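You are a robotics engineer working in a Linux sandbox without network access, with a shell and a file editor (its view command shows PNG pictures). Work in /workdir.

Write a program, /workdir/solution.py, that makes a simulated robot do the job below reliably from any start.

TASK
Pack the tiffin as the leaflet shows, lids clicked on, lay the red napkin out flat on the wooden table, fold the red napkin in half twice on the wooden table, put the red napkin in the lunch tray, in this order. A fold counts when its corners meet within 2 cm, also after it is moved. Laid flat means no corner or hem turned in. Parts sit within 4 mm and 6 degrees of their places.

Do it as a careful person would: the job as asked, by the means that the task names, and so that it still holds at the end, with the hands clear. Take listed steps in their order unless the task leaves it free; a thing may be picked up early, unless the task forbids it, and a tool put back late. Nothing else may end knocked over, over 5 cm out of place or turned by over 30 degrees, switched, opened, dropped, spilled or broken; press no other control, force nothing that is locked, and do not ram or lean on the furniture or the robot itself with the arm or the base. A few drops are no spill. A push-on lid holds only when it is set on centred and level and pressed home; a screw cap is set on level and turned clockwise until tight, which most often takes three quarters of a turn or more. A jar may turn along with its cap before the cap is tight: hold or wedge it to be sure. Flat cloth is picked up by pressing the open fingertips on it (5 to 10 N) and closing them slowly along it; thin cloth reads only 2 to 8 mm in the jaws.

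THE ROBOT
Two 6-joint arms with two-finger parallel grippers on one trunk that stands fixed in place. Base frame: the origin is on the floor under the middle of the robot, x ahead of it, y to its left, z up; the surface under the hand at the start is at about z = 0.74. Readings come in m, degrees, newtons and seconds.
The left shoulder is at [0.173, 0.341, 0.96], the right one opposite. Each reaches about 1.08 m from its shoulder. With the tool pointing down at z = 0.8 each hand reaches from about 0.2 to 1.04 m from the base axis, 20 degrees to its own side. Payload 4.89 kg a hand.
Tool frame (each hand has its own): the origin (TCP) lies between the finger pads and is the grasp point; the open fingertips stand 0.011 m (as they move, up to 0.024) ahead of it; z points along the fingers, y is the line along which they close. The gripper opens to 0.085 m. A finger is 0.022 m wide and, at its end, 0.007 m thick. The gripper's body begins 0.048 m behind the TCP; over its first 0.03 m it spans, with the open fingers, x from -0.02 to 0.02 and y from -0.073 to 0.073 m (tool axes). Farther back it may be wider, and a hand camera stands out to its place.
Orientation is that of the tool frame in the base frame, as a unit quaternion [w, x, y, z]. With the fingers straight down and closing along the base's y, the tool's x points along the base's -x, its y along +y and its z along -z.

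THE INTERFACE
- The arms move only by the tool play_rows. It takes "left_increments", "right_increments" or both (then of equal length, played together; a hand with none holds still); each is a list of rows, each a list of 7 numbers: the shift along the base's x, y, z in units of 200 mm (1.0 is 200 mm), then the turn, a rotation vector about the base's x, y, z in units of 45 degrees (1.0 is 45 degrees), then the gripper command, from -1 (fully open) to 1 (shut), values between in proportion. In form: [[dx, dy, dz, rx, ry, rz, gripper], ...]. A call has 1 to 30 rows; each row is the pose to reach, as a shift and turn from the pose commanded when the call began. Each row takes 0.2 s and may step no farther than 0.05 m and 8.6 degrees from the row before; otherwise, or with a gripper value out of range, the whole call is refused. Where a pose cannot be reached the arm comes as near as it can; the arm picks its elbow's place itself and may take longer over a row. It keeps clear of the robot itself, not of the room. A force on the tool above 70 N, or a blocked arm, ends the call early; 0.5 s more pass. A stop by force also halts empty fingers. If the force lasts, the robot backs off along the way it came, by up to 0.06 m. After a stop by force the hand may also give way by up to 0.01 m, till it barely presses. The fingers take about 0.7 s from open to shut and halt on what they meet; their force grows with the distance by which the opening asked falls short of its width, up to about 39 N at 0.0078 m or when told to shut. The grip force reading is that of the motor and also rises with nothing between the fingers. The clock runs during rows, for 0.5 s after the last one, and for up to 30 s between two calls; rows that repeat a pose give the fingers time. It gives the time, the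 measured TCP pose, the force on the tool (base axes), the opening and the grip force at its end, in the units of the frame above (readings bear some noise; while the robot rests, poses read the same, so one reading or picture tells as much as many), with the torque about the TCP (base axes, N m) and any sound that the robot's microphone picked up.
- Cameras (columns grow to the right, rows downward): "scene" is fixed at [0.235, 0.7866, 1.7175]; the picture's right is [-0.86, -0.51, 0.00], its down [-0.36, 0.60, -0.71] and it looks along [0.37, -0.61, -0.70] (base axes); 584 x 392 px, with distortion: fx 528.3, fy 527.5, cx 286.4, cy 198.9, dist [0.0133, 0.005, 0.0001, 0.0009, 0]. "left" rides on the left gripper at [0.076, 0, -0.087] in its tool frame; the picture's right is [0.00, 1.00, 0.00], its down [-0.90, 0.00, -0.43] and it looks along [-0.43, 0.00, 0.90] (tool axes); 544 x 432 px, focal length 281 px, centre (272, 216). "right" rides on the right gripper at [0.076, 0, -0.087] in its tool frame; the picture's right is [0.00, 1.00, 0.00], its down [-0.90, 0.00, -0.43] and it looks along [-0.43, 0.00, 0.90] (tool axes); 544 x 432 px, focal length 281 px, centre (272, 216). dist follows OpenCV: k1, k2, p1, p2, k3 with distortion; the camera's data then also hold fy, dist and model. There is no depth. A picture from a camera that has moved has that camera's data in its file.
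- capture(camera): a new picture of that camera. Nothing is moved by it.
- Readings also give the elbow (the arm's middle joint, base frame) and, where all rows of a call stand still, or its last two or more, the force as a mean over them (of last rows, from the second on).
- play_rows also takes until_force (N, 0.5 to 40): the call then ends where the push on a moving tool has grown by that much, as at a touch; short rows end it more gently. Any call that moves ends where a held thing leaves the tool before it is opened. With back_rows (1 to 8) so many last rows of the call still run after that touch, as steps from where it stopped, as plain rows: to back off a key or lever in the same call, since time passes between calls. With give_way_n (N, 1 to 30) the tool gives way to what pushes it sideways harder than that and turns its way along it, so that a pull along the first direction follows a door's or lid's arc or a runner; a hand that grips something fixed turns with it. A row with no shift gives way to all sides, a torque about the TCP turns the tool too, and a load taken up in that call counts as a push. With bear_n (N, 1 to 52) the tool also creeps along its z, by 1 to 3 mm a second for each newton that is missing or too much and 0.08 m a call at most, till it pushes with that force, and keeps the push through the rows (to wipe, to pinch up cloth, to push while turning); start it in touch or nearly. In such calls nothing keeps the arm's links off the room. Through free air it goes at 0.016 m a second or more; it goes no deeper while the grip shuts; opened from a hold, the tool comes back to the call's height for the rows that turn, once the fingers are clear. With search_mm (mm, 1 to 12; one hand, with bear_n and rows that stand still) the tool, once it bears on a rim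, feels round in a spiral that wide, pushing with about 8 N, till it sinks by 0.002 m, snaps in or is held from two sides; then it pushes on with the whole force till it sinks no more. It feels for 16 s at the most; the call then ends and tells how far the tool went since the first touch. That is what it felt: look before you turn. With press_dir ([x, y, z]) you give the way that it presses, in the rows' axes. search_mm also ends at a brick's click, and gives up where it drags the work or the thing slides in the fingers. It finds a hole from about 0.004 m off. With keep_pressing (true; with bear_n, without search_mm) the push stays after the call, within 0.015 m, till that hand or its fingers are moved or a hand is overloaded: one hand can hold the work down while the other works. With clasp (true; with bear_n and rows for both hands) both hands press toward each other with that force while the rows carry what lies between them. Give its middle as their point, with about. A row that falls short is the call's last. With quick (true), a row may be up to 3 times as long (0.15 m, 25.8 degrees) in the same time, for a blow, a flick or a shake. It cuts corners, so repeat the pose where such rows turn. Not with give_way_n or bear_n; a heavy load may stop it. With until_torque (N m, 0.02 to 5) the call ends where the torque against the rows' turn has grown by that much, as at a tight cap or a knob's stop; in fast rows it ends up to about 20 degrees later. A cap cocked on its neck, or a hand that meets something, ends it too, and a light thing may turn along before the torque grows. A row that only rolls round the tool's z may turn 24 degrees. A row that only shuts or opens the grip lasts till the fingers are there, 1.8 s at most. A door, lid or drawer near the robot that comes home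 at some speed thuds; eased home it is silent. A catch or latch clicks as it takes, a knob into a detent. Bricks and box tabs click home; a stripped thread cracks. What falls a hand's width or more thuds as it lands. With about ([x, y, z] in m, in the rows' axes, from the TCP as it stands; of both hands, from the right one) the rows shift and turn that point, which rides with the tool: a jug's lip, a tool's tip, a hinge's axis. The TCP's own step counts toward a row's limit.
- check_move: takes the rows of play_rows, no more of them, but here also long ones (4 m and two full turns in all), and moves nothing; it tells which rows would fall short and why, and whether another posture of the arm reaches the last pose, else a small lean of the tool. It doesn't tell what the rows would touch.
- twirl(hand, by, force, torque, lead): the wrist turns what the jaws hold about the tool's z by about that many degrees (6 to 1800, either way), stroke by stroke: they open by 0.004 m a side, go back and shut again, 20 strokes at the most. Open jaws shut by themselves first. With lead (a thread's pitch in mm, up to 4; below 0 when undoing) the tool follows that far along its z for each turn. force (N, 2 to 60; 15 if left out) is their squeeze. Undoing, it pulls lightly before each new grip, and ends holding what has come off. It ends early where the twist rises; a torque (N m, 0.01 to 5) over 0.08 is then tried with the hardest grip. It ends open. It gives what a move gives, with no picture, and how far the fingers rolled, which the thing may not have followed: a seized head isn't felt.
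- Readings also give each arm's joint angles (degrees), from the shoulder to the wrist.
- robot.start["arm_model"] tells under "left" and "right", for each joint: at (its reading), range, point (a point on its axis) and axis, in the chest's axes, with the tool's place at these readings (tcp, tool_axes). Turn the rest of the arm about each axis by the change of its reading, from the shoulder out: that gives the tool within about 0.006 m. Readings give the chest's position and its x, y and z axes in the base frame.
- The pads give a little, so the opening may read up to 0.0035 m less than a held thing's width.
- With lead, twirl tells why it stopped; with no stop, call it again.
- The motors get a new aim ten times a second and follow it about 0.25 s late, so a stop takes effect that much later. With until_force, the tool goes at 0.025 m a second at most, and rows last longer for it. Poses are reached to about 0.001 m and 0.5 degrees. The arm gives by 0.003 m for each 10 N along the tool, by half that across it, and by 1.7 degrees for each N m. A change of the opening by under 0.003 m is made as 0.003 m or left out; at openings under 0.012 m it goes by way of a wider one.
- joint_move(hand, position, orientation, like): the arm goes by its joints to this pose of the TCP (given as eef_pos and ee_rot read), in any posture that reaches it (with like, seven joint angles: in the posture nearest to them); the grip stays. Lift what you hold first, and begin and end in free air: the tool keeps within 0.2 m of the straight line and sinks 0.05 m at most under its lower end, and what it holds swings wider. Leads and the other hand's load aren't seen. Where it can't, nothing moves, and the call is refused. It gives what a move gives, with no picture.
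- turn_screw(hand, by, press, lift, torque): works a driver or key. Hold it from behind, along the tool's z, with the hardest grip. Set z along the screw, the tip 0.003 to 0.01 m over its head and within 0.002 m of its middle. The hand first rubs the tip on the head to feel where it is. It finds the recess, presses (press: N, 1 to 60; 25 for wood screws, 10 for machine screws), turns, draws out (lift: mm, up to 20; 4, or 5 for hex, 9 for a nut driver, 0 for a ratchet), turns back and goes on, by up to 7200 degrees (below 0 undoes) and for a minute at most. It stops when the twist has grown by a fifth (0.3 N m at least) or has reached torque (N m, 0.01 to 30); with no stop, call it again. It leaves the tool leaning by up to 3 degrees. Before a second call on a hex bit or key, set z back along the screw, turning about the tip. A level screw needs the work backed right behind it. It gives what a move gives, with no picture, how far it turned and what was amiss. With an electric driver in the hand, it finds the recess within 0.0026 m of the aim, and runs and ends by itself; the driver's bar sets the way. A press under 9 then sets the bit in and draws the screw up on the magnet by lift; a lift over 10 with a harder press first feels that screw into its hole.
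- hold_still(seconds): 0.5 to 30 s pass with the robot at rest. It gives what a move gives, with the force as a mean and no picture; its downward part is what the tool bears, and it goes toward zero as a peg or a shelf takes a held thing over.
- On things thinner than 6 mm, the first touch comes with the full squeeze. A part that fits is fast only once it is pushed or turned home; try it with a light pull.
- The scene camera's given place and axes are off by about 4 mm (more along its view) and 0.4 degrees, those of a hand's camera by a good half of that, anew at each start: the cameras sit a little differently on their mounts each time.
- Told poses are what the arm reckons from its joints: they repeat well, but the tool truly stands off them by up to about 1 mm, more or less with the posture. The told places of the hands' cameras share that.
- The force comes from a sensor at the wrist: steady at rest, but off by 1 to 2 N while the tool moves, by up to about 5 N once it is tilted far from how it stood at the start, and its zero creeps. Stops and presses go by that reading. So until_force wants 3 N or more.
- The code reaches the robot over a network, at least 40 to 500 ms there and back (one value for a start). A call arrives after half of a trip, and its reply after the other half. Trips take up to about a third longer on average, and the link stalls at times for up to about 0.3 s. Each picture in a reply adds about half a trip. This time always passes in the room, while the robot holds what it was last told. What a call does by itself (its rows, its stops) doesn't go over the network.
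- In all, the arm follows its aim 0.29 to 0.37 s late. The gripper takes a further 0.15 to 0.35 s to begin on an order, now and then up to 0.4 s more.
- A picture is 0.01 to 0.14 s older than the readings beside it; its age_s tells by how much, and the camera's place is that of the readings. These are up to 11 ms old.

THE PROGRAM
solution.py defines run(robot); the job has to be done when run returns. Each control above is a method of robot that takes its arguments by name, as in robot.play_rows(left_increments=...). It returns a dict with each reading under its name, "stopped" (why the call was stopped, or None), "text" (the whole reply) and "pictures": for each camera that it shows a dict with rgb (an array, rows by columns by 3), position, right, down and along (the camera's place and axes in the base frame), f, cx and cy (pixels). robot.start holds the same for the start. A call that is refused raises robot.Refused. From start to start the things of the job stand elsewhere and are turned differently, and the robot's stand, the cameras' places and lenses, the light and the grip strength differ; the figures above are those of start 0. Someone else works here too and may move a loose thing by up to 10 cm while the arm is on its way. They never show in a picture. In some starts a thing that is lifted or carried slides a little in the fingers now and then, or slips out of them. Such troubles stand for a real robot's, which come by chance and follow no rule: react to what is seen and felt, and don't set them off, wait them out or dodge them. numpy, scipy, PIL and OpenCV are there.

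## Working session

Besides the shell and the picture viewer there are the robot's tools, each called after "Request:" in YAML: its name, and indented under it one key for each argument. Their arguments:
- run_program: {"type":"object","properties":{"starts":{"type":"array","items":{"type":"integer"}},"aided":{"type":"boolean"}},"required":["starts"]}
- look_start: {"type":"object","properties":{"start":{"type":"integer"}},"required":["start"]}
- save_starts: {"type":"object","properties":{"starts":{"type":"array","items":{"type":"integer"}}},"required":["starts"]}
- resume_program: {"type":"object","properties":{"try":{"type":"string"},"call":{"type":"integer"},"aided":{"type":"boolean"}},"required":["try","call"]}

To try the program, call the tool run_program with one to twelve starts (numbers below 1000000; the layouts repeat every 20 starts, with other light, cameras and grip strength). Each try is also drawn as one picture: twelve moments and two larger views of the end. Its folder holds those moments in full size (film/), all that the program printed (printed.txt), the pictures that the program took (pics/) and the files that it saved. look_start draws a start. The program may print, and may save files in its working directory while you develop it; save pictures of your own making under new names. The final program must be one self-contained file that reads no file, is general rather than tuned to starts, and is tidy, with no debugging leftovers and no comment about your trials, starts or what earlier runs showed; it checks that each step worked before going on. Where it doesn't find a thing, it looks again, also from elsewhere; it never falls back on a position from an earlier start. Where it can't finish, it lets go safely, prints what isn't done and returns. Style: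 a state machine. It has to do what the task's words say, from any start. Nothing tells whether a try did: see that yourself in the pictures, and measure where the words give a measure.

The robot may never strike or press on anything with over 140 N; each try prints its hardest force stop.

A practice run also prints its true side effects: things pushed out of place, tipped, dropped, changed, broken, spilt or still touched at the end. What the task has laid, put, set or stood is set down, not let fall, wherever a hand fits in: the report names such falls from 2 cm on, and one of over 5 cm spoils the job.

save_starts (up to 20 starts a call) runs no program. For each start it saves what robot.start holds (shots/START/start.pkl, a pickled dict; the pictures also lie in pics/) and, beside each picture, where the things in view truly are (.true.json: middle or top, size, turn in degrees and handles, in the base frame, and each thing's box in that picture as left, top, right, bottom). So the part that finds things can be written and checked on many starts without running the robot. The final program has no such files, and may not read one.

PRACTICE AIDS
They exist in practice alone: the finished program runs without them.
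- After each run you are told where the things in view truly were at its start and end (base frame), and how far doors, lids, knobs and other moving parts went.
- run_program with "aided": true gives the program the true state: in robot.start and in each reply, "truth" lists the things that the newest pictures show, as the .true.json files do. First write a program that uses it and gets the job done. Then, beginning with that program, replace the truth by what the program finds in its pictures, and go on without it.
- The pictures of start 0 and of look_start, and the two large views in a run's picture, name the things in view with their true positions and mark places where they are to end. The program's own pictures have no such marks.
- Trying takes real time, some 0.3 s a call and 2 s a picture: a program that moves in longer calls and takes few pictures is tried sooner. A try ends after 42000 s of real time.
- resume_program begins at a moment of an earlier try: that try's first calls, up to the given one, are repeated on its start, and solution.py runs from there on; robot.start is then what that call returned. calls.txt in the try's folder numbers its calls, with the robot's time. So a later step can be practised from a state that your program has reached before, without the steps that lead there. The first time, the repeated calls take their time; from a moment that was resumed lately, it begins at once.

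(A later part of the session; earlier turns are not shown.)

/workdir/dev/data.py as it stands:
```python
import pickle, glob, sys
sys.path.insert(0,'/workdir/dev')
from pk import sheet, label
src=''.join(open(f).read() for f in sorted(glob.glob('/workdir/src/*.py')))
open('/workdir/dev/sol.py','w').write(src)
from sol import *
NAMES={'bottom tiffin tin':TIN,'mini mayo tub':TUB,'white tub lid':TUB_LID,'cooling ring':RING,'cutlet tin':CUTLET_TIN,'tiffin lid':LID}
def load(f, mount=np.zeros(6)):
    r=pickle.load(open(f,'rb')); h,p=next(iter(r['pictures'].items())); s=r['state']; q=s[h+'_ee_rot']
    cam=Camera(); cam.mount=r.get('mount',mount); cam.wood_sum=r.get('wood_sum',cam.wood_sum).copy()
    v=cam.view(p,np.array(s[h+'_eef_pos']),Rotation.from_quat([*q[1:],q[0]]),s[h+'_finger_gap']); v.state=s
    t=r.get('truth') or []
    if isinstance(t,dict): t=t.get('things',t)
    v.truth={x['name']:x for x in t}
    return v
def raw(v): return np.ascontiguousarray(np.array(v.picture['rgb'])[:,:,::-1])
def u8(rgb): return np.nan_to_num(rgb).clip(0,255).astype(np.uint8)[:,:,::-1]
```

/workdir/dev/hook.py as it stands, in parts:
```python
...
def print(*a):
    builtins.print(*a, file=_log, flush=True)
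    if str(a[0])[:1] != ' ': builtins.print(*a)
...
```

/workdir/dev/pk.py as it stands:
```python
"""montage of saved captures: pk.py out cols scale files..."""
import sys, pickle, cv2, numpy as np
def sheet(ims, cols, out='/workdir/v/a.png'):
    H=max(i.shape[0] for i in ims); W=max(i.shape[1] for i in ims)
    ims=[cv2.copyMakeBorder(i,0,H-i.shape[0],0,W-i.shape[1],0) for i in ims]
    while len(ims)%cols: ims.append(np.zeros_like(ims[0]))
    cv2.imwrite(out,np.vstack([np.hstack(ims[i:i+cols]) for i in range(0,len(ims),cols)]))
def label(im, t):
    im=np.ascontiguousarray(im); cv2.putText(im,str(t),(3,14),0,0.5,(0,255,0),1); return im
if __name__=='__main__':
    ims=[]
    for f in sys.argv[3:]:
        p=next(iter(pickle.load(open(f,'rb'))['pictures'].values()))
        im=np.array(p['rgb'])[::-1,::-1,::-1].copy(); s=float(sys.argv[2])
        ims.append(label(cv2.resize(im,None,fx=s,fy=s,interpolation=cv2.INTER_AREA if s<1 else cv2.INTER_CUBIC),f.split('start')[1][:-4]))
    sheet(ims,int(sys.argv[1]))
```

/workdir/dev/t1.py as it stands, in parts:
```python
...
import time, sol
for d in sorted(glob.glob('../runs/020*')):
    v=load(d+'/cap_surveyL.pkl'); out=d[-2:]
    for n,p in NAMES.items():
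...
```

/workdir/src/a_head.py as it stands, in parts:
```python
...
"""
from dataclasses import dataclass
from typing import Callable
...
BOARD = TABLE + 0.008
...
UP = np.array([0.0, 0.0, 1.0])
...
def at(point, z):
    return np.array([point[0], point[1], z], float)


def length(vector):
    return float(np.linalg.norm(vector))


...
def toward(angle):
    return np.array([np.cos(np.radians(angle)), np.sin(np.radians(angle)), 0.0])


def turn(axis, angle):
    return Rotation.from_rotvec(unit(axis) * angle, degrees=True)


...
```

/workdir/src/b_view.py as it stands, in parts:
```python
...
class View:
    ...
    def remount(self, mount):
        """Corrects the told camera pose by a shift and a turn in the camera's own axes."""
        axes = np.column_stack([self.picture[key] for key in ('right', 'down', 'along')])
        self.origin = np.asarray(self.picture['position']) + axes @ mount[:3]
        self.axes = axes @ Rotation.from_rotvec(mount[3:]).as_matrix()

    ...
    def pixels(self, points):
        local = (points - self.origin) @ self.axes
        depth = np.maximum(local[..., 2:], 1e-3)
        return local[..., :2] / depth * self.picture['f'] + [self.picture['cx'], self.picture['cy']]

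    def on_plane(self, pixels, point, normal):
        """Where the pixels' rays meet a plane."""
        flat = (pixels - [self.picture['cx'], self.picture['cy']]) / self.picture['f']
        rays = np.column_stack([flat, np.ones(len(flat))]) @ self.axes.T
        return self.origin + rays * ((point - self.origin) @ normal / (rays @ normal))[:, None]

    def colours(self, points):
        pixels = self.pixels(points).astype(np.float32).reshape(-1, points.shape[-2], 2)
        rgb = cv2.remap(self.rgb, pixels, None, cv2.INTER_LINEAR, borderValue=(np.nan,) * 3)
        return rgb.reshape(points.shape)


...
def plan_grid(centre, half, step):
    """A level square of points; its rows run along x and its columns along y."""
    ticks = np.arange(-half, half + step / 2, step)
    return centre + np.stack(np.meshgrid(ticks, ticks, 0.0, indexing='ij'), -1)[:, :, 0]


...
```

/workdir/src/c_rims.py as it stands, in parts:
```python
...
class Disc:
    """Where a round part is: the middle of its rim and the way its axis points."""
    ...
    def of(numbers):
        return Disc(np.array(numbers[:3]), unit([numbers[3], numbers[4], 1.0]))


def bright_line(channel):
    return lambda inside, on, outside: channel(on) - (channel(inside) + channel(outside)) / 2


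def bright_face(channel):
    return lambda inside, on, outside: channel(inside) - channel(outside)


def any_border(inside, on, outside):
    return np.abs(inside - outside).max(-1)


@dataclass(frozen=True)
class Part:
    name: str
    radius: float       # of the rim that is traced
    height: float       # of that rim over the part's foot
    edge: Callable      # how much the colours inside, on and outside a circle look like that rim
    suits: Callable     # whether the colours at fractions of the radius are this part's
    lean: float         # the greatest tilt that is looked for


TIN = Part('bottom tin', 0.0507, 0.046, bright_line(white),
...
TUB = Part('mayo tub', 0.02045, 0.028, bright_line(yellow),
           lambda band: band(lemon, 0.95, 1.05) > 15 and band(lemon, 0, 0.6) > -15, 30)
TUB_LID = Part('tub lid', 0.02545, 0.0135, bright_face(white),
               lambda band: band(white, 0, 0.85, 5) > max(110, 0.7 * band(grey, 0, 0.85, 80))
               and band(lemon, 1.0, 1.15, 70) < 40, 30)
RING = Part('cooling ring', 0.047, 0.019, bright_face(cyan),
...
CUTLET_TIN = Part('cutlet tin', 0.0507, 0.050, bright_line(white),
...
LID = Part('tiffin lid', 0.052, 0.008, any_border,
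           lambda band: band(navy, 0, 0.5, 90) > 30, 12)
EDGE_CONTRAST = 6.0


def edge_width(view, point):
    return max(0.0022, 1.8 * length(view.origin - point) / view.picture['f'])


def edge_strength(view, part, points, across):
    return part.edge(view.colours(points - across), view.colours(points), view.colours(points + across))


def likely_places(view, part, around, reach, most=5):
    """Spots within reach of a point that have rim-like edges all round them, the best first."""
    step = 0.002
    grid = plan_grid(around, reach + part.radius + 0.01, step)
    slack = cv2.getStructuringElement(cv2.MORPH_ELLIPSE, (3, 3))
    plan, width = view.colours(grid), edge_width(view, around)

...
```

```bash
cd /workdir/dev; cat > crop.py <<'E'
"""crop.py run cols scale half start:pic ..."""
from data import *
run,cols,sc,half=sys.argv[1],int(sys.argv[2]),float(sys.argv[3]),int(sys.argv[4])
ims=[]
for a in sys.argv[5:]:
    s,ns=a.split(':')
    for n in ns.split(','):
        v=load(f'../runs/{run}_start{s}/cap_{int(n):03d}.pkl'); im=raw(v)[::-1,::-1]
        cy=int(np.clip(432-v.pixels(at(v.tcp,min(v.tcp[2],0.785)))[1],half,432-half)) if half else 0
        if half: im=im[cy-half:cy+half,272-half:272+half]
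        ims.append(label(cv2.resize(im,None,fx=sc,fy=sc,interpolation=cv2.INTER_CUBIC if sc>1 else cv2.INTER_AREA),f'{s}:{n}'))
sheet(ims,cols)
E
grep -n -B3 'tub is not between\|ring is not between' ../runs/021_start{0,24,35}/log.txt | cut -c8-230; grep -B3 -m1 'ring do not' ../runs/021_start{23,24}/log.txt | cut -c8-200; python3 crop.py 021 6 1.6 100 28:2,3,4,5,6 31:5,17,30,31,32,34 0:9 23:17,20 24:17 35:17
```

```text
/021_start0/log.txt-22-      t=31.0 l p=[0.5756, 0.343, 0.7824] e=[ 0.3 -0.3 -0.1] F=[-0.2, 0.6, -0.5] g=0.0605/0.1 {'until_force': 4.0}   
/021_start0/log.txt-23-  pic 9 left
/021_start0/log.txt-24-  follow [0. 0. 0.] mayo tub [575.3 343.3 775.3] tilt 0.0 share 0.00 ERR [-27.7 -64.7  -0.7] truetilt 0
/021_start0/log.txt:25:TROUBLE the mayo tub is not between the fingers

/021_start24/log.txt-131-      t=220.3 l p=[0.7304, 0.3001, 0.7852] e=[-0.3  0.   0.4] F=[0.0, -0.7, 0.4] g=0.0159/0.0 {'until_force': 4.0}   
/021_start24/log.txt-132-  pic 42 left
/021_start24/log.txt-133-  follow [-0.2 -2.   0. ] cooling ring [730.5 298.1 768.4] tilt 0.0 share 0.11 ERR [66.5 18.1  1.9] truetilt 0
/021_start24/log.txt:134:TROUBLE the cooling ring is not between the fingers

/021_start35/log.txt-129-      t=145.8 l p=[0.5792, 0.1672, 0.8096] e=[ 0.7  0.2 26.4] F=[-0.4, 0.5, 1.4] g=0.0156/0.0 {'until_force': 4.0}   row 6 (left hand): the force on the tool changed by as much as was asked;  
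/021_start35/log.txt-130-  pic 34 left
/021_start35/log.txt-131-  follow [ 0.9 -2.1 -0.2] cooling ring [579.4 164.9 766.6] tilt 0.2 share 0.48 ERR [ 2.3 -3.1 -3.9] truetilt 0
/021_start35/log.txt:132:TROUBLE the cooling ring is not between the fingers
/021_start23/log.txt-      t=166.8 l p=[0.5763, 0.1697, 0.8503] e=[ 0.5  0.3 -0.3] F=[1.0, -0.2, -0.3] g=0.0851/0.0    
/021_start23/log.txt-  pic 35 left
/021_start23/log.txt-  measure cooling ring [579.2 169.6 768. ] tilt 3.0 share 0.47 ERR [ 1.8  0.4 -2.5] truetilt 0
/021_start23/log.txt:TROUBLE the pictures of the cooling ring do not agree

/021_start24/log.txt-      t=267.3 l p=[0.7237, 0.1676, 0.8513] e=[-0.5 -0.6  0.5] F=[-0.1, 0.1, 0.3] g=0.0849/0.1    
/021_start24/log.txt-  pic 51 left
/021_start24/log.txt-  measure cooling ring [726.  165.3 767.5] tilt 2.7 share 0.42 ERR [ 2.9 -2.3 -3. ] truetilt 0
/021_start24/log.txt:TROUBLE the pictures of the cooling ring do not agree
```

View /workdir/v/a.png

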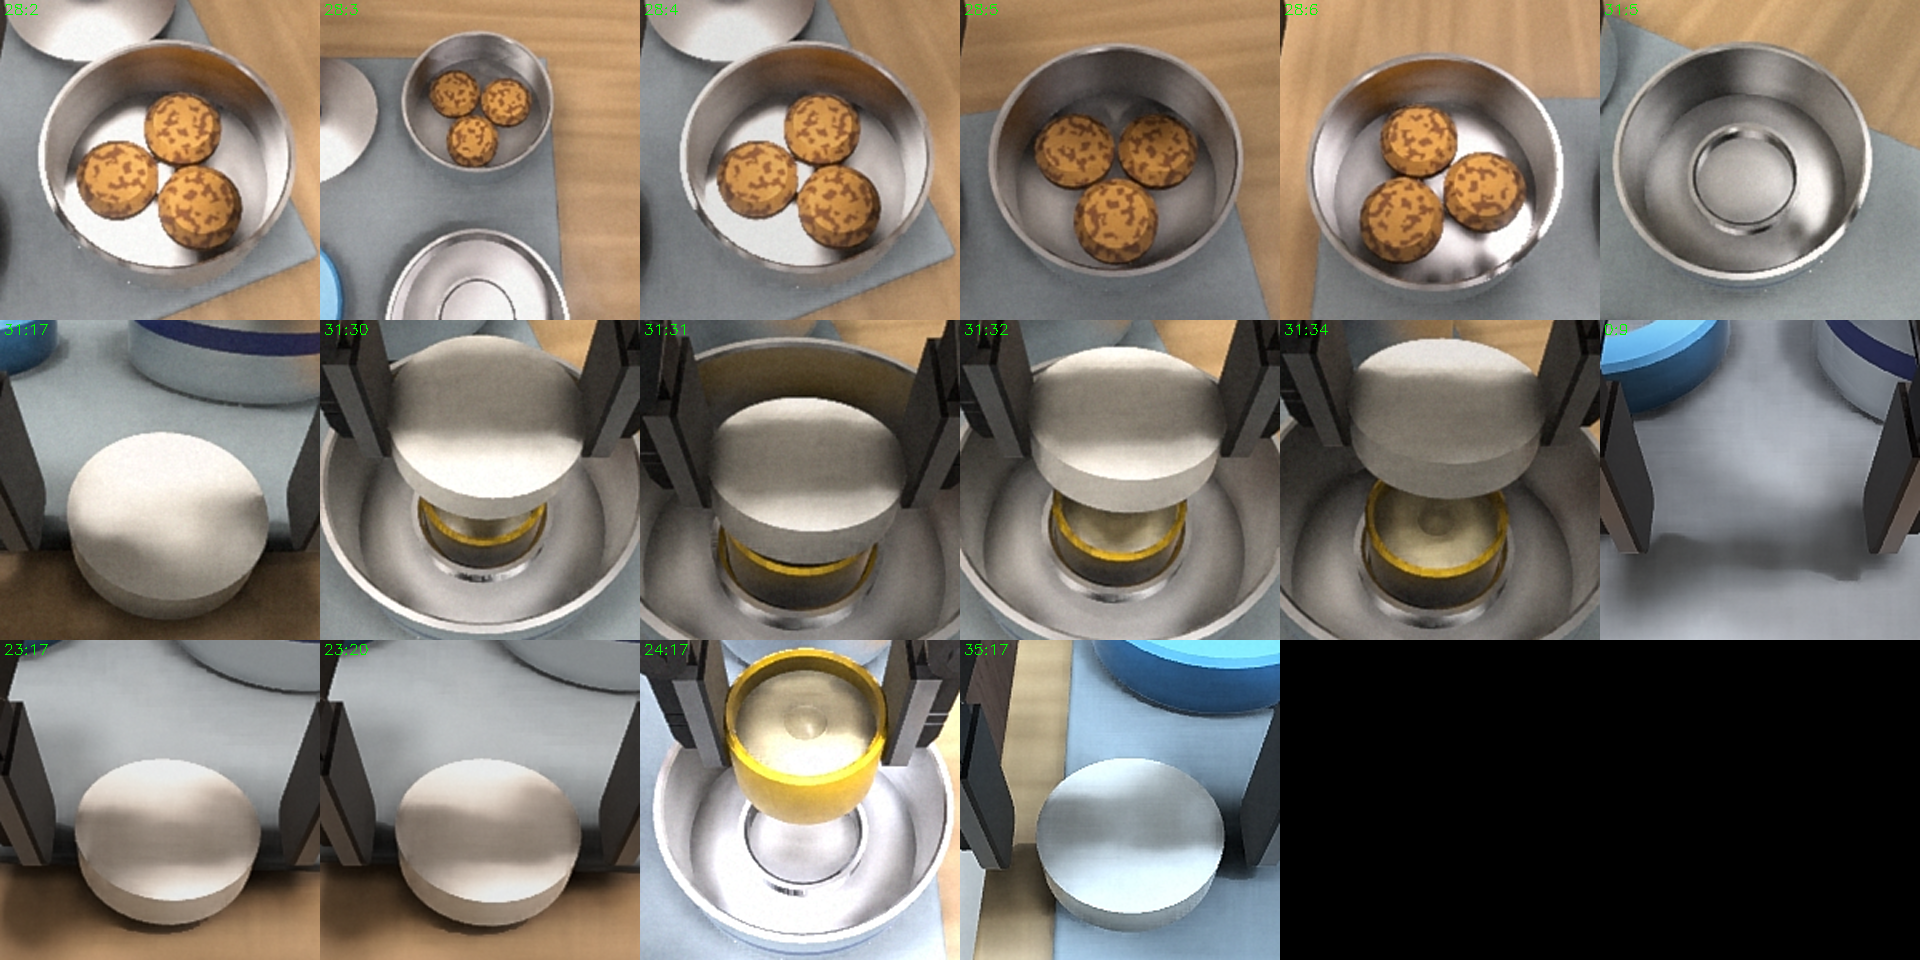

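```bash
cd /workdir && python3 - <<'E'
s=open('src/c_rims.py').read()
s=s[:s.index('@dataclass(frozen')]+'''@dataclass(frozen=True)
class Part:
    name: str
    radius: float       # of its rim
    height: float       # of that rim over the part's foot
    circles: tuple      # the edges that are traced: radius, and drop below the rim
    cue: Callable       # how much the colours inside, on and outside a circle look like the rim
    suits: Callable     # whether the colours at fractions of the radius are this part's
    lean: float         # the greatest tilt that is looked for


STEEL_RIM = ((0.052, 0.0), (0.0493, 0.0))
TIN = Part('bottom tin', 0.0507, 0.046, STEEL_RIM, bright_line(white),
           lambda band: band(orange, 0, 0.8, 75) < 32 and band(navy, 0, 0.5, 95) < 30, 12)
TUB = Part('mayo tub', 0.0205, 0.028, ((0.022, 0.0), (0.019, 0.0)), bright_line(yellow),
           lambda band: band(lemon, 0.95, 1.05) > 15 and band(lemon, 0, 0.6) > -15, 30)
TUB_LID = Part('tub lid', 0.0256, 0.0135, ((0.0256, 0.0), (0.0256, 0.0135)), bright_face(white),
               lambda band: band(white, 0, 0.85, 5) > max(100, 0.6 * band(grey, 0, 0.85, 80))
               and band(lemon, 0, 0.9, 70) < 15, 30)
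RING = Part('cooling ring', 0.047, 0.019, ((0.047, 0.0), (0.028, 0.0)), bright_face(cyan),
            lambda band: band(cyan, 0.7, 0.95, 75) > 45, 18)
CUTLET_TIN = Part('cutlet tin', 0.0507, 0.050, STEEL_RIM, bright_line(white),
                  lambda band: band(orange, 0, 0.8, 75) > 32, 12)
LID = Part('tiffin lid', 0.052, 0.0085, ((0.052, 0.0),), any_border,
           lambda band: band(navy, 0, 0.5, 90) > 30, 12)
EDGE_CONTRAST = 6.0


def pixel_size(view, point):
    return length(view.origin - point) / view.picture['f']


def colours_suit(view, part, disc):
    def band(channel, inner, outer, percentile=50):
        radii = part.radius * np.sqrt(np.linspace(inner ** 2, outer ** 2, 6))
        values = channel(view.colours(disc.centre + radii[:, None, None] * disc.spokes(24)))
        return np.nanpercentile(values, percentile) if np.isfinite(values).any() else np.nan
    return bool(part.suits(band))


def likely_places(view, part, around, reach, most=4):
    """Spots within reach of a point that have rim-like edges all round them, the best first."""
    step = 0.002
    grid = plan_grid(around, reach + part.radius + 0.01, step)
    slack = cv2.getStructuringElement(cv2.MORPH_ELLIPSE, (3, 3))
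    plan, width = view.colours(grid), max(0.0022, 1.8 * pixel_size(view, around))

    def shifted(image, offset):
        matrix = np.float32([[1, 0, -offset[1] / step], [0, 1, -offset[0] / step]])
        return cv2.warpAffine(image, matrix, grid.shape[:2], borderMode=cv2.BORDER_REPLICATE)

    votes = 0
    for spoke in Disc(around, UP).spokes(32):
        strength = part.cue(shifted(plan, -width * spoke), plan, shifted(plan, width * spoke))
        vote = np.nan_to_num(np.clip(strength / (3 * EDGE_CONTRAST), 0, 1), nan=0.25).astype(np.float32)
        votes = votes + shifted(cv2.dilate(vote, slack), part.radius * spoke) / 32
    votes = cv2.GaussianBlur(votes, (0, 0), 0.7) * (np.linalg.norm(grid - around, axis=-1) <= reach)
    peaks = (votes == ndimage.maximum_filter(votes, 11)) & (votes > 0.3)
    places = (Disc(place, UP) for place in grid[peaks][np.argsort(-votes[peaks])])
    return [place for place in places if colours_suit(view, part, place)][:most]


def outline(view, part, disc, count):
    """Points on those edges of the part that the camera can see, and steps of one pixel across them."""
    points, across = [], []
    for radius, drop in part.circles:
        spokes = disc.spokes(count)
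        circle = disc.centre - drop * disc.axis + radius * spokes
        shown = (drop == 0) | (np.sum((view.origin - circle) * spokes, -1) > 0.12 * length(view.origin - disc.centre))
        scale = 0.001 / np.linalg.norm(view.pixels(circle + 0.001 * spokes) - view.pixels(circle), axis=-1)
        points.append(circle[shown])
        across.append((scale[:, None] * spokes)[shown])
    return np.vstack(points), np.vstack(across)


def edge_strength(view, points, across):
    return np.abs(view.colours(points + across) - view.colours(points - across)).max(-1)


def around_pose(guess, slack, step, lean, heights=(0.0,)):
    """Shifts and tilts of a guess."""
    centres = np.vstack([plan_grid(guess.centre + z * UP, slack, step).reshape(-1, 3) for z in heights])
    return centres, [guess.axis] + [turn(toward(way), tilt).apply(guess.axis) for tilt in np.arange(6, lean + 1, 6)
                                    for way in np.arange(0, 360, 60 if tilt < 10 else 30)]


def best_pose(views, part, centres, axes):
    """Of all the middles and axes given, the pair that puts the part's outline best on edges."""
    best, best_score = None, -np.inf
    for axis in axes:
        score = -0.05 * length(axis - axes[0])
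        for view in views:
            points, across = outline(view, part, Disc(centres.mean(0), axis), 32)
            strength = edge_strength(view, (centres - centres.mean(0))[:, None] + points, 1.3 * across)
            score = score + np.tanh(np.nan_to_num(strength, nan=EDGE_CONTRAST) / (4 * EDGE_CONTRAST)).mean(-1)
        if score.max() > best_score:
            best, best_score = Disc(centres[score.argmax()], axis), score.max()
    return best


def trace(view, part, disc):
    """For points of the outline: the pixel of the nearest edge, their radius and drop, and how many were in sight."""
    points, across = outline(view, part, disc, 60)
    offsets = np.linspace(-3, 3, 41)
    probes = points[:, None] + offsets[:, None] * across[:, None]
    strength = edge_strength(view, probes, across[:, None])
    seen = np.isfinite(strength).all(-1)
    strength = ndimage.gaussian_filter1d(np.nan_to_num(strength), 2, mode='nearest')
    peaks = (strength == ndimage.maximum_filter1d(strength, 7)) & (strength > EDGE_CONTRAST) & (np.abs(offsets) < 2.6)
    nearest = np.where(peaks, np.abs(offsets), np.inf).argmin(-1)
    good = seen & peaks.any(-1)
    drops = (disc.centre - points[good]) @ disc.axis
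    radii = np.sqrt(np.sum((points[good] - disc.centre) ** 2, -1) - drops ** 2)
    return view.pixels(probes[good, nearest[good]]), radii, drops, max(seen.sum(), 0.55 * len(seen))


def misses(view, disc, traced):
    """By how many pixels the traced edges miss the outline of a part in this pose."""
    pixels, radii, drops, _ = traced
    centres = disc.centre - np.outer(drops, disc.axis)
    spokes = view.on_plane(pixels, centres, disc.axis) - centres
    lengths = np.linalg.norm(spokes, axis=-1)
    on_outline = view.pixels(centres + spokes * (radii / lengths)[:, None])
    return np.sign(lengths - radii) * np.linalg.norm(pixels - on_outline, axis=-1)


def softened(errors):
    """Errors in pixels, weighed so that stray edges count for little."""
    return errors / np.sqrt(0.2 + 0.3 * errors ** 2)


def fit_pose(views, part, disc, prior=None, spread=(1, 1, 0.01, 1, 1)):
    """Fits the part's outline in all views. Gives its pose and the share of the outline that lies on edges."""
    expected = (prior or disc).numbers()
    for _ in range(3):
        traces = [(view, trace(view, part, disc)) for view in views]

        def errors(numbers):
            found = [softened(misses(view, Disc.of(numbers), traced)) for view, traced in traces]
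            return np.concatenate(found + [(numbers - expected) / spread])

        disc = Disc.of(least_squares(errors, disc.numbers(), x_scale=[1, 1, 1, 30, 30], max_nfev=10).x)
    return disc, float(min(np.sum(np.abs(misses(view, disc, traced)) < 0.9) / traced[3] for view, traced in traces))


def spot(view, part, around, reach):
    """The part's pose as one picture shows it within reach of a point, and how well it fits; or None and zero."""
    best, best_share = None, 0.0
    for place in likely_places(view, part, around, reach):
        tries = around_pose(place, 0.005, max(0.001, pixel_size(view, around) * 0.8), part.lean)
        disc, share = fit_pose([view], part, best_pose([view], part, *tries), spread=(1, 1, 0.003, 0.1, 0.1))
        DEBUG.append((disc, share, colours_suit(view, part, disc)))  #DBG
        if share > max(best_share, 0.55) and colours_suit(view, part, disc):
            best, best_share = disc, share
    return best, best_share
DEBUG = []  #DBG


def fit_mount(views, part, discs):
    """How the camera sits on the hand, from pictures of one part on the board taken from several sides."""
    spread = np.array([0.003] * 3 + [0.003] * 3)
    numbers = np.r_[np.zeros(6), np.mean([disc.numbers() for disc in discs], 0)]
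    for _ in range(3):
        traces = [(view, trace(view, part, disc)) for view, disc in zip(views, discs)]

        def errors(trial):
            for view in views:
                view.remount(trial[:6])
            found = [softened(misses(view, Disc.of(trial[6:]), traced)) / 2 for view, traced in traces]
            return np.concatenate(found + [trial[:6] / spread, [(trial[8] - BOARD - part.height) / 0.0005]])

        if not numbers[:6].any():
            # Where the views disagree about the part's middle gives a first guess at the camera's shift.
            rows = np.vstack([np.hstack([-view.axes, np.eye(3)[:, :2]]) for view in views])
            seen = np.concatenate([disc.centre - (BOARD + part.height) * UP for disc in discs])
            numbers[[0, 1, 2, 6, 7]], numbers[8] = np.linalg.lstsq(rows, seen, rcond=None)[0], BOARD + part.height
        numbers = least_squares(errors, numbers, x_scale=[1] * 9 + [30, 30]).x
        errors(numbers)
        discs = [Disc.of(numbers[6:])] * len(views)
    return numbers[:6], discs[0]


'''
open('src/c_rims.py','w').write(s)
E
cat > dev/t2.py <<'E'
from data import *
import time, sol
np.set_printoptions(precision=1,suppress=True,linewidth=200)
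prof={}
for d in sorted(glob.glob('../runs/020*')):
    vs=[load(d+f'/cap_{n}.pkl') for n in ('calA','calB','cooling_ring')]
    T={}
    for v in vs+[load(d+'/cap_surveyL.pkl')]: T.update(v.truth)
    c=at(T['cooling ring']['centre'],BOARD+RING.height)
    ds=[spot(v,RING,c,0.03)[0] for v in vs]
    if None in ds: print(d,'none'); continue
    m,disc=fit_mount(vs,RING,ds)
    out=f'{d[-2:]} {m[:3]*1000}'
    for n,p in NAMES.items():
        v=load(d+'/cap_'+n.replace(' ','_')+'.pkl',m)
        c=at(T[n]['centre'],BOARD+p.height)
        r=spot(v,p,c,0.03)[0]
        if r is None: out+=' NONE'; continue
        r,sh=fit_pose([v],p,r)
        e=r.centre-r.axis*p.height/2-c
        out+=f' | {n[:4]} {e[0]*1000:.1f} {e[1]*1000:.1f} {(r.centre[2]-c[2])*1000:.1f} t{r.tilt:.0f}/{T[n]["tilt"]} {sh:.2f}'
        if T[n]['tilt']==0:
            r0,_=fit_pose([v],p,Disc(v.on_plane(v.pixels(r.centre[None]),c,UP)[0],UP),spread=(1,1,1e-5,1e-4,1e-4))
            tr=trace(v,p,r0); mi=misses(v,r0,tr)*pixel_size(v,c)*1000
            for rr,dd in p.circles: prof.setdefault((n,rr,dd),[]).append(np.median(mi[(abs(tr[1]-rr)<1e-5)&(abs(tr[2]-dd)<1e-5)]))
    print(out)
for k,v in prof.items(): print(k,'%.2f +- %.2f'%(np.mean(v),np.std(v)))
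E
cd dev; python3 t2.py
```

```text
23 [ 3.3 -0.6 -2.8] | bott -0.4 0.4 -0.9 t0/0 0.82 | mini -0.4 1.1 -4.1 t21/21 0.84 | whit -2.2 0.2 -0.8 t10/0 0.87 | cool -1.4 -0.2 1.1 t3/0 0.66 | cutl -0.1 0.6 -1.8 t1/0 0.85 | tiff -0.4 0.3 -0.7 t0/0 0.95
24 [ 2.9 -1.9  1.3] NONE | mini 0.0 -0.4 -1.6 t1/0 0.96 | whit 0.1 -0.7 -4.0 t10/10 0.89 | cool -0.6 -0.8 0.9 t0/0 0.66 | cutl 0.6 -0.9 -1.7 t2/0 0.76 | tiff 0.5 -0.5 -0.8 t1/0 0.88
../runs/020_start25 none
26 [-0.9  2.   0.8] | bott 0.1 -0.2 -0.8 t1/0 0.86 | mini -0.8 0.2 -0.5 t1/0 0.97 | whit -0.1 0.3 -4.6 t11/12 0.93 | cool -0.4 -0.2 1.2 t2/0 0.63 | cutl -0.8 0.3 -0.7 t2/0 0.76 | tiff -0.1 0.1 -0.6 t1/0 0.97
28 [2.4 1.4 2.5] | bott 0.0 -0.2 0.5 t0/0 0.86 | mini 3.4 -0.1 -5.8 t30/17 0.95 | whit 0.6 0.3 -4.2 t10/10 0.99 | cool 0.0 0.2 -0.7 t2/0 0.64 | cutl 0.1 -0.3 -0.1 t1/0 0.77 | tiff -0.0 0.1 0.6 t0/0 0.95
../runs/020_start29 none
30 [ 2.  -0.8 -1.3] | bott -0.2 0.5 -4.3 t5/6 0.86 | mini 2.7 -0.5 -6.7 t29/19 0.93 | whit -1.0 0.6 -0.2 t0/0 0.88 | cool -0.2 0.7 -0.2 t3/0 0.76 | cutl -0.4 0.3 -0.4 t0/0 0.86 | tiff -0.8 0.7 0.1 t1/0 0.97
31 [2.1 2.8 4.5] | bott -1.4 0.2 1.5 t0/0 0.87 | mini -2.6 -0.2 2.0 t1/0 0.89 | whit -2.2 -0.1 1.5 t16/18 1.00 | cool -2.0 0.8 1.5 t6/0 0.59 | cutl -1.8 0.3 1.7 t0/0 0.73 | tiff -2.5 0.0 2.4 t1/0 0.98
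32 [ 0.4 -0.4  1.4] | bott -0.1 0.6 -0.7 t0/0 0.91 | mini 2.5 0.3 -6.9 t26/19 0.93 | whit -0.3 0.6 -0.8 t1/0 0.97 | cool 0.3 0.7 -0.8 t3/0 0.71 | cutl 0.4 0.6 -0.9 t0/0 0.76 | tiff 0.2 0.6 -0.4 t0/0 0.96
35 [ 3.5  0.1 -0.5] | bott 0.5 -0.2 -1.0 t1/0 0.79 | mini 0.1 0.5 -4.3 t16/16 0.92 | whit -0.1 -0.1 -1.9 t1/0 0.97 | cool -0.3 0.4 -0.3 t1/0 0.65 | cutl 0.8 -0.4 -1.6 t1/0 0.67 | tiff 0.2 -0.1 -1.0 t0/0 0.93
36 [0.7 1.  1.6] | bott 0.0 1.4 -1.0 t1/0 0.82 | mini -1.4 1.1 -0.3 t1/0 0.96 | whit -0.3 1.1 -1.7 t1/0 1.00 | cool -0.7 1.3 -0.5 t1/0 0.59 | cutl -0.2 1.2 -1.3 t1/0 0.73 | tiff -0.4 1.3 -0.5 t0/0 0.98
39 [0.5 0.9 1.3] | bott 0.6 -0.8 -0.4 t0/0 0.86 | mini 1.4 -0.6 -2.9 t2/0 0.93 | whit 0.3 -0.0 -2.8 t11/11 0.83 | cool 1.1 -0.1 -0.2 t3/0 0.68 | cutl 0.5 -0.7 -0.5 t1/0 0.87 | tiff 0.6 -0.6 -0.1 t1/0 0.95
('bottom tiffin tin', 0.052, 0.0) -0.16 +- 0.22
('bottom tiffin tin', 0.0493, 0.0) 0.08 +- 0.11
('white tub lid', 0.0256, 0.0) -0.06 +- 0.12
('white tub lid', 0.0256, 0.0135) -0.35 +- 0.16
('cooling ring', 0.047, 0.0) -0.23 +- 0.15
('cooling ring', 0.028, 0.0) 0.44 +- 0.15
('cutlet tin', 0.052, 0.0) -0.33 +- 0.25
('cutlet tin', 0.0493, 0.0) 0.12 +- 0.10
('tiffin lid', 0.052, 0.0) -0.02 +- 0.20
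('mini mayo tub', 0.022, 0.0) -0.35 +- 0.13
('mini mayo tub', 0.019, 0.0) 0.16 +- 0.08
```

```bash
cd /workdir && python3 - <<'E'
s=open('src/c_rims.py').read()
a=s.index('def outline('); b=s.index('def around_pose')
s=s[:a]+'''def outline(view, circle, disc, count):
    """The points of an edge that the camera can see, and steps of one pixel across it."""
    spokes = disc.spokes(count)
    points = disc.centre - circle.drop * disc.axis + circle.radius * spokes
    if circle.drop:
        facing = np.sum((view.origin - points) * spokes, -1) > 0.12 * length(view.origin - disc.centre)
        points, spokes = points[facing], spokes[facing]
    pixels_per_mm = np.linalg.norm(view.pixels(points + 0.001 * spokes) - view.pixels(points), axis=-1)
    return points, 0.001 * spokes / pixels_per_mm[:, None]


def edge_strength(view, circle, points, across):
    across = across * np.maximum(1.3, circle.width / np.linalg.norm(across, axis=-1, keepdims=True))
    return circle.edge(view.colours(points - across), view.colours(points), view.colours(points + across))


'''+s[b:]
a=s.index('def best_pose('); b=s.index('def misses')
s=s[:a]+'''def best_pose(views, part, centres, axes):
    """Of all the middles and axes given, the pair that puts the part's outline best on edges."""
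    best, best_score, middle = None, -np.inf, centres.mean(0)
    for axis in axes:
        strengths = []
        for view, circle in itertools.product(views, part.circles):
            points, across = outline(view, circle, Disc(middle, axis), 32)
            if len(points):
                strengths.append(edge_strength(view, circle, (centres - middle)[:, None] + points, across))
        votes = np.tanh(np.nan_to_num(np.hstack(strengths), nan=EDGE_CONTRAST) / (5 * EDGE_CONTRAST))
        scores = votes.mean(-1) - 0.05 * length(axis - axes[0])
        if scores.max() > best_score:
            best, best_score = Disc(centres[scores.argmax()], axis), scores.max()
    return best


def trace(view, part, disc):
    """The edges next to the part's outline: their pixels, radii and drops, and at how many points they were sought."""
    offsets = np.linspace(-3, 3, 41)
    pixels, radii, drops, sought = [], [], [], 0
    for circle in part.circles:
        points, across = outline(view, circle, disc, 60)
        if not len(points):
            continue
        probes = points[:, None] + offsets[:, None] * across[:, None]
        strength = edge_strength(view, circle, probes, across[:, None])
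        seen = np.isfinite(strength).all(-1)
        strength = ndimage.gaussian_filter1d(np.nan_to_num(strength), 3, mode='nearest')
        peaks = (strength == ndimage.maximum_filter1d(strength, 9)) & (strength > EDGE_CONTRAST) & (np.abs(offsets) < 2.6)
        good = seen & peaks.any(-1)
        pixels.append(view.pixels(probes[good, np.where(peaks, np.abs(offsets), np.inf)[good].argmin(-1)]))
        radii += [circle.radius] * good.sum()
        drops += [circle.drop] * good.sum()
        sought += max(seen.sum(), 0.55 * len(seen))
    return np.vstack(pixels), np.array(radii), np.array(drops), sought


'''+s[b:]
a=s.index('@dataclass(frozen'); b=s.index('EDGE_CONTRAST = ')
s=s[:a]+'''@dataclass(frozen=True)
class Circle:
    """A round edge of a part."""
    radius: float
    edge: Callable      # how much the colours inside, on and outside it look like this edge
    width: float = 0.0  # how far to each side those colours are taken, at the least
    drop: float = 0.0   # how far it lies under the part's rim


@dataclass(frozen=True)
class Part:
    name: str
    radius: float       # of its rim
    height: float       # of that rim over the part's foot
    circles: tuple      # the edges that are traced
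    cue: Callable       # what the rim looks like from afar
    suits: Callable     # whether the colours at fractions of the radius are this part's
    lean: float         # the greatest tilt that is looked for


STEEL_RIM = (Circle(0.0518, any_border), Circle(0.0494, any_border))
TIN = Part('bottom tin', 0.0507, 0.046, STEEL_RIM, bright_line(white),
           lambda band: band(orange, 0, 0.8, 75) < 32 and band(navy, 0, 0.5, 95) < 30, 12)
TUB = Part('mayo tub', 0.0205, 0.028, (Circle(0.02045, bright_line(yellow), 0.0022),), bright_line(yellow),
           lambda band: band(lemon, 0.95, 1.05) > 15 and band(lemon, 0, 0.6) > -15, 30)
TUB_LID = Part('tub lid', 0.0255, 0.0135,
               (Circle(0.0255, bright_face(white)), Circle(0.0253, bright_face(white), drop=0.0135)), bright_face(white),
               lambda band: band(white, 0, 0.85, 5) > max(100, 0.6 * band(grey, 0, 0.85, 80))
               and band(lemon, 0, 0.9, 70) < 15, 30)
RING = Part('cooling ring', 0.047, 0.019, (Circle(0.047, bright_face(cyan), 0.0015),), bright_face(cyan),
            lambda band: band(cyan, 0.7, 0.95, 75) > 45, 18)
CUTLET_TIN = Part('cutlet tin', 0.0507, 0.050, STEEL_RIM, bright_line(white),
                  lambda band: band(orange, 0, 0.8, 75) > 32, 12)
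LID = Part('tiffin lid', 0.052, 0.0085, (Circle(0.052, any_border),), any_border,
           lambda band: band(navy, 0, 0.5, 90) > 30, 12)
'''+s[b:]
open('src/c_rims.py','w').write(s)
E
sed -i 's/^from dataclasses import dataclass/import itertools\n&/' src/a_head.py
cat > dev/t3.py <<'E'
from data import *
import dataclasses
np.set_printoptions(precision=1,suppress=True,linewidth=200)
rng=np.random.default_rng(0)
W=bright_face(white); neg=lambda f:(lambda a,b,c:f(c,b,a))
soft=lambda f:(lambda a,b,c:np.maximum(f(a,b,c),0.4*any_border(a,b,c)))
blue=lambda c:c[...,2]
var={'bottom tiffin tin':[STEEL_RIM,(Circle(0.0506,bright_line(white),0.0022),),(Circle(0.0518,soft(W)),Circle(0.0494,soft(neg(W))))],
'mini mayo tub':[TUB.circles],
'white tub lid':[TUB_LID.circles,TUB_LID.circles[:1],(Circle(0.0255,soft(W)),Circle(0.0253,soft(W),drop=0.0135))],
'cooling ring':[RING.circles,(Circle(0.0468,soft(bright_face(cyan))),),(RING.circles[0],Circle(0.0282,neg(bright_face(blue))))],
'tiffin lid':[LID.circles]}
var['cutlet tin']=var['bottom tiffin tin']
H={'bottom tiffin tin':.023,'mini mayo tub':.014,'white tub lid':.0068,'cooling ring':.0088,'cutlet tin':.025,'tiffin lid':-.0085}
res={}
files=sorted(glob.glob(f'../runs/{sys.argv[1]}*/cap_*.pkl'))
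for f in files:
    if int(f[-7:-4])>44: continue
    last=pickle.load(open(sorted(glob.glob(f[:-11]+'cap_*'))[-1],'rb'))
    if not last['mount'].any(): continue
    v=load(f); v.remount(last['mount'])
    for n,vs in var.items():
        t=v.truth.get(n)
        if not t or t['tilt']>1: continue
        c=np.array(t['centre'])+H[n]*UP
        if length((c-v.tcp)[:2])>0.06: continue
        tin=v.truth.get('bottom tiffin tin'); intin=tin and n!='bottom tiffin tin' and length((c-tin['centre'])[:2])<0.02
        wl=v.truth.get('white tub lid')
        if n=='mini mayo tub' and wl and length((c-wl['centre'])[:2])<0.04: continue
        key=(n,'near' if v.tcp[2]-c[2]<0.06 else 'hover','in' if intin else 'out')
        g=Disc(c+at(rng.uniform(-.002,.002,2),0),UP)
        for i,ci in enumerate(vs):
            p=dataclasses.replace(NAMES[n],circles=ci)
            d,sh=fit_pose([v],p,best_pose([v],p,*around_pose(g,0.004,0.0007,0)),g,(1,1,0.002,.05,.05))
            res.setdefault(key+(i,),[]).append([*(d.centre-c)*1000,d.tilt,sh*10])
for k in sorted(res):
    r=np.array(res[k]); print(k,len(r),'mean',r.mean(0),'sd',r.std(0)[:3],'maxtilt %.1f minshare %.2f'%(r[:,3].max(),r[:,4].min()/10))
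E
cd dev; time python3 t3.py 021
```

```text
('bottom tiffin tin', 'hover', 'out', 0) 48 mean [ 0.1 -0.2  0.3  0.5  8.3] sd [0.4 0.6 0.5] maxtilt 4.3 minshare 0.61
('bottom tiffin tin', 'hover', 'out', 1) 48 mean [ 0.  -0.2  0.   1.2  9.1] sd [0.4 0.6 0.4] maxtilt 3.1 minshare 0.73
('bottom tiffin tin', 'hover', 'out', 2) 48 mean [ 0.1 -0.1  0.4  0.5  8.4] sd [0.3 0.6 0.5] maxtilt 2.4 minshare 0.61
('bottom tiffin tin', 'near', 'out', 0) 69 mean [ 0.3  0.1 -0.1  0.3  7.8] sd [0.3 0.4 0.2] maxtilt 1.6 minshare 0.57
('bottom tiffin tin', 'near', 'out', 1) 69 mean [ 0.1  0.1 -0.3  0.9  7.9] sd [0.6 0.6 0.7] maxtilt 4.7 minshare 0.48
('bottom tiffin tin', 'near', 'out', 2) 69 mean [0.3 0.2 0.1 0.4 7.7] sd [0.3 0.4 0.3] maxtilt 1.7 minshare 0.54
('cooling ring', 'hover', 'in', 0) 21 mean [ 2.1 -1.  -6.1  2.4  8.1] sd [1.1 2.1 0.5] maxtilt 4.7 minshare 0.70
('cooling ring', 'hover', 'in', 1) 21 mean [ 1.7 -0.4 -2.5  3.2  7.6] sd [0.7 1.  0.8] maxtilt 6.1 minshare 0.67
('cooling ring', 'hover', 'in', 2) 21 mean [ 1.   0.2 -4.6  3.6  4.2] sd [0.9 0.8 1.8] maxtilt 8.1 minshare 0.36
('cooling ring', 'hover', 'out', 0) 8 mean [ 0.6 -0.3  0.8  0.8  9.8] sd [0.7 0.6 2.2] maxtilt 1.9 minshare 0.93
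('cooling ring', 'hover', 'out', 1) 8 mean [ 0.6 -0.3  1.3  0.7  9.8] sd [0.7 0.6 2.4] maxtilt 2.0 minshare 0.93
('cooling ring', 'hover', 'out', 2) 8 mean [ 0.5 -0.3  1.   0.9  8.7] sd [0.8 0.6 1.7] maxtilt 2.2 minshare 0.77
('cooling ring', 'near', 'in', 0) 4 mean [ 0.1 -0.2 -0.8  0.8  7.5] sd [1.1 0.9 1.3] maxtilt 1.3 minshare 0.49
('cooling ring', 'near', 'in', 1) 4 mean [ 0.2 -0.4 -0.7  0.7  9.5] sd [0.6 1.1 0.5] maxtilt 1.7 minshare 0.79
('cooling ring', 'near', 'in', 2) 4 mean [-0.6 -0.   0.1  2.3  6.6] sd [1.7 0.3 1.7] maxtilt 4.5 minshare 0.44
('cooling ring', 'near', 'out', 0) 2 mean [ 0.3  0.1 -0.6  0.8  9.6] sd [0.5 0.2 0.2] maxtilt 0.8 minshare 0.95
('cooling ring', 'near', 'out', 1) 2 mean [ 0.2  0.1 -0.1  0.5  9.7] sd [0.5 0.2 0.2] maxtilt 0.5 minshare 0.97
('cooling ring', 'near', 'out', 2) 2 mean [ 0.2  0.  -0.7  1.6  7.8] sd [0.5 0.2 0.1] maxtilt 2.0 minshare 0.71
('cutlet tin', 'hover', 'out', 0) 19 mean [0.2 0.1 0.2 0.8 8. ] sd [0.4 0.8 1. ] maxtilt 1.9 minshare 0.69
('cutlet tin', 'hover', 'out', 1) 19 mean [ 0.2 -0.2  0.7  1.4  8.6] sd [0.5 0.7 0.6] maxtilt 3.2 minshare 0.68
('cutlet tin', 'hover', 'out', 2) 19 mean [0.2 0.1 0.5 0.8 7.9] sd [0.4 0.7 0.8] maxtilt 2.0 minshare 0.68
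('mini mayo tub', 'hover', 'in', 0) 15 mean [ 0.1 -0.1 -0.8  0.9 10. ] sd [0.4 0.4 0.2] maxtilt 1.8 minshare 1.00
('mini mayo tub', 'hover', 'out', 0) 8 mean [-0.2  0.1 -0.3  0.9 10. ] sd [0.4 0.4 0.2] maxtilt 1.6 minshare 1.00
('mini mayo tub', 'near', 'in', 0) 10 mean [-0.5 -0.1 -0.3  0.8  9.8] sd [0.5 0.4 0.3] maxtilt 1.4 minshare 0.94
('mini mayo tub', 'near', 'out', 0) 3 mean [-0.3 -0.3 -0.7  0.9  9.9] sd [0.5 0.2 0.5] maxtilt 1.5 minshare 0.98
('white tub lid', 'hover', 'in', 0) 36 mean [-0.6  0.2  0.3  0.9  8.5] sd [0.8 0.8 0.9] maxtilt 6.6 minshare 0.44
('white tub lid', 'hover', 'in', 1) 36 mean [-0.6  0.3  0.4  0.7  9.5] sd [0.7 0.8 1. ] maxtilt 4.6 minshare 0.50
('white tub lid', 'hover', 'in', 2) 36 mean [-0.6  0.2  0.4  0.9  8.7] sd [0.8 0.8 1.2] maxtilt 5.1 minshare 0.48
('white tub lid', 'hover', 'out', 0) 14 mean [-0.4  0.4 -0.5  1.4  9.5] sd [0.5 0.4 0.3] maxtilt 9.3 minshare 0.87
('white tub lid', 'hover', 'out', 1) 14 mean [-0.6  0.5  0.5  0.5 10. ] sd [0.5 0.5 0.8] maxtilt 2.4 minshare 0.97
('white tub lid', 'hover', 'out', 2) 14 mean [-0.4  0.4 -0.5  1.4  9.6] sd [0.5 0.4 0.3] maxtilt 9.3 minshare 0.89
('white tub lid', 'near', 'in', 0) 10 mean [-0.1  0.3 -1.2  1.4  7.9] sd [0.8 0.4 1.2] maxtilt 3.7 minshare 0.36
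('white tub lid', 'near', 'in', 1) 10 mean [-0.6  0.3 -0.7  0.7  9.1] sd [0.5 0.4 0.5] maxtilt 2.4 minshare 0.47
('white tub lid', 'near', 'in', 2) 10 mean [-0.   0.3 -1.5  1.1  8.1] sd [0.8 0.5 0.8] maxtilt 2.1 minshare 0.40
('white tub lid', 'near', 'out', 0) 6 mean [-0.4  0.1 -1.5  0.5  8.4] sd [0.4 0.2 0.1] maxtilt 0.6 minshare 0.78
('white tub lid', 'near', 'out', 1) 6 mean [-0.7  0.1 -1.1  0.2  9. ] sd [0.5 0.2 0.2] maxtilt 0.5 minshare 0.87
('white tub lid', 'near', 'out', 2) 6 mean [-0.4  0.1 -1.5  0.5  8.9] sd [0.4 0.2 0.1] maxtilt 0.7 minshare 0.80
real	0m14.347s
user	0m14.131s
sys	0m0.335s
```

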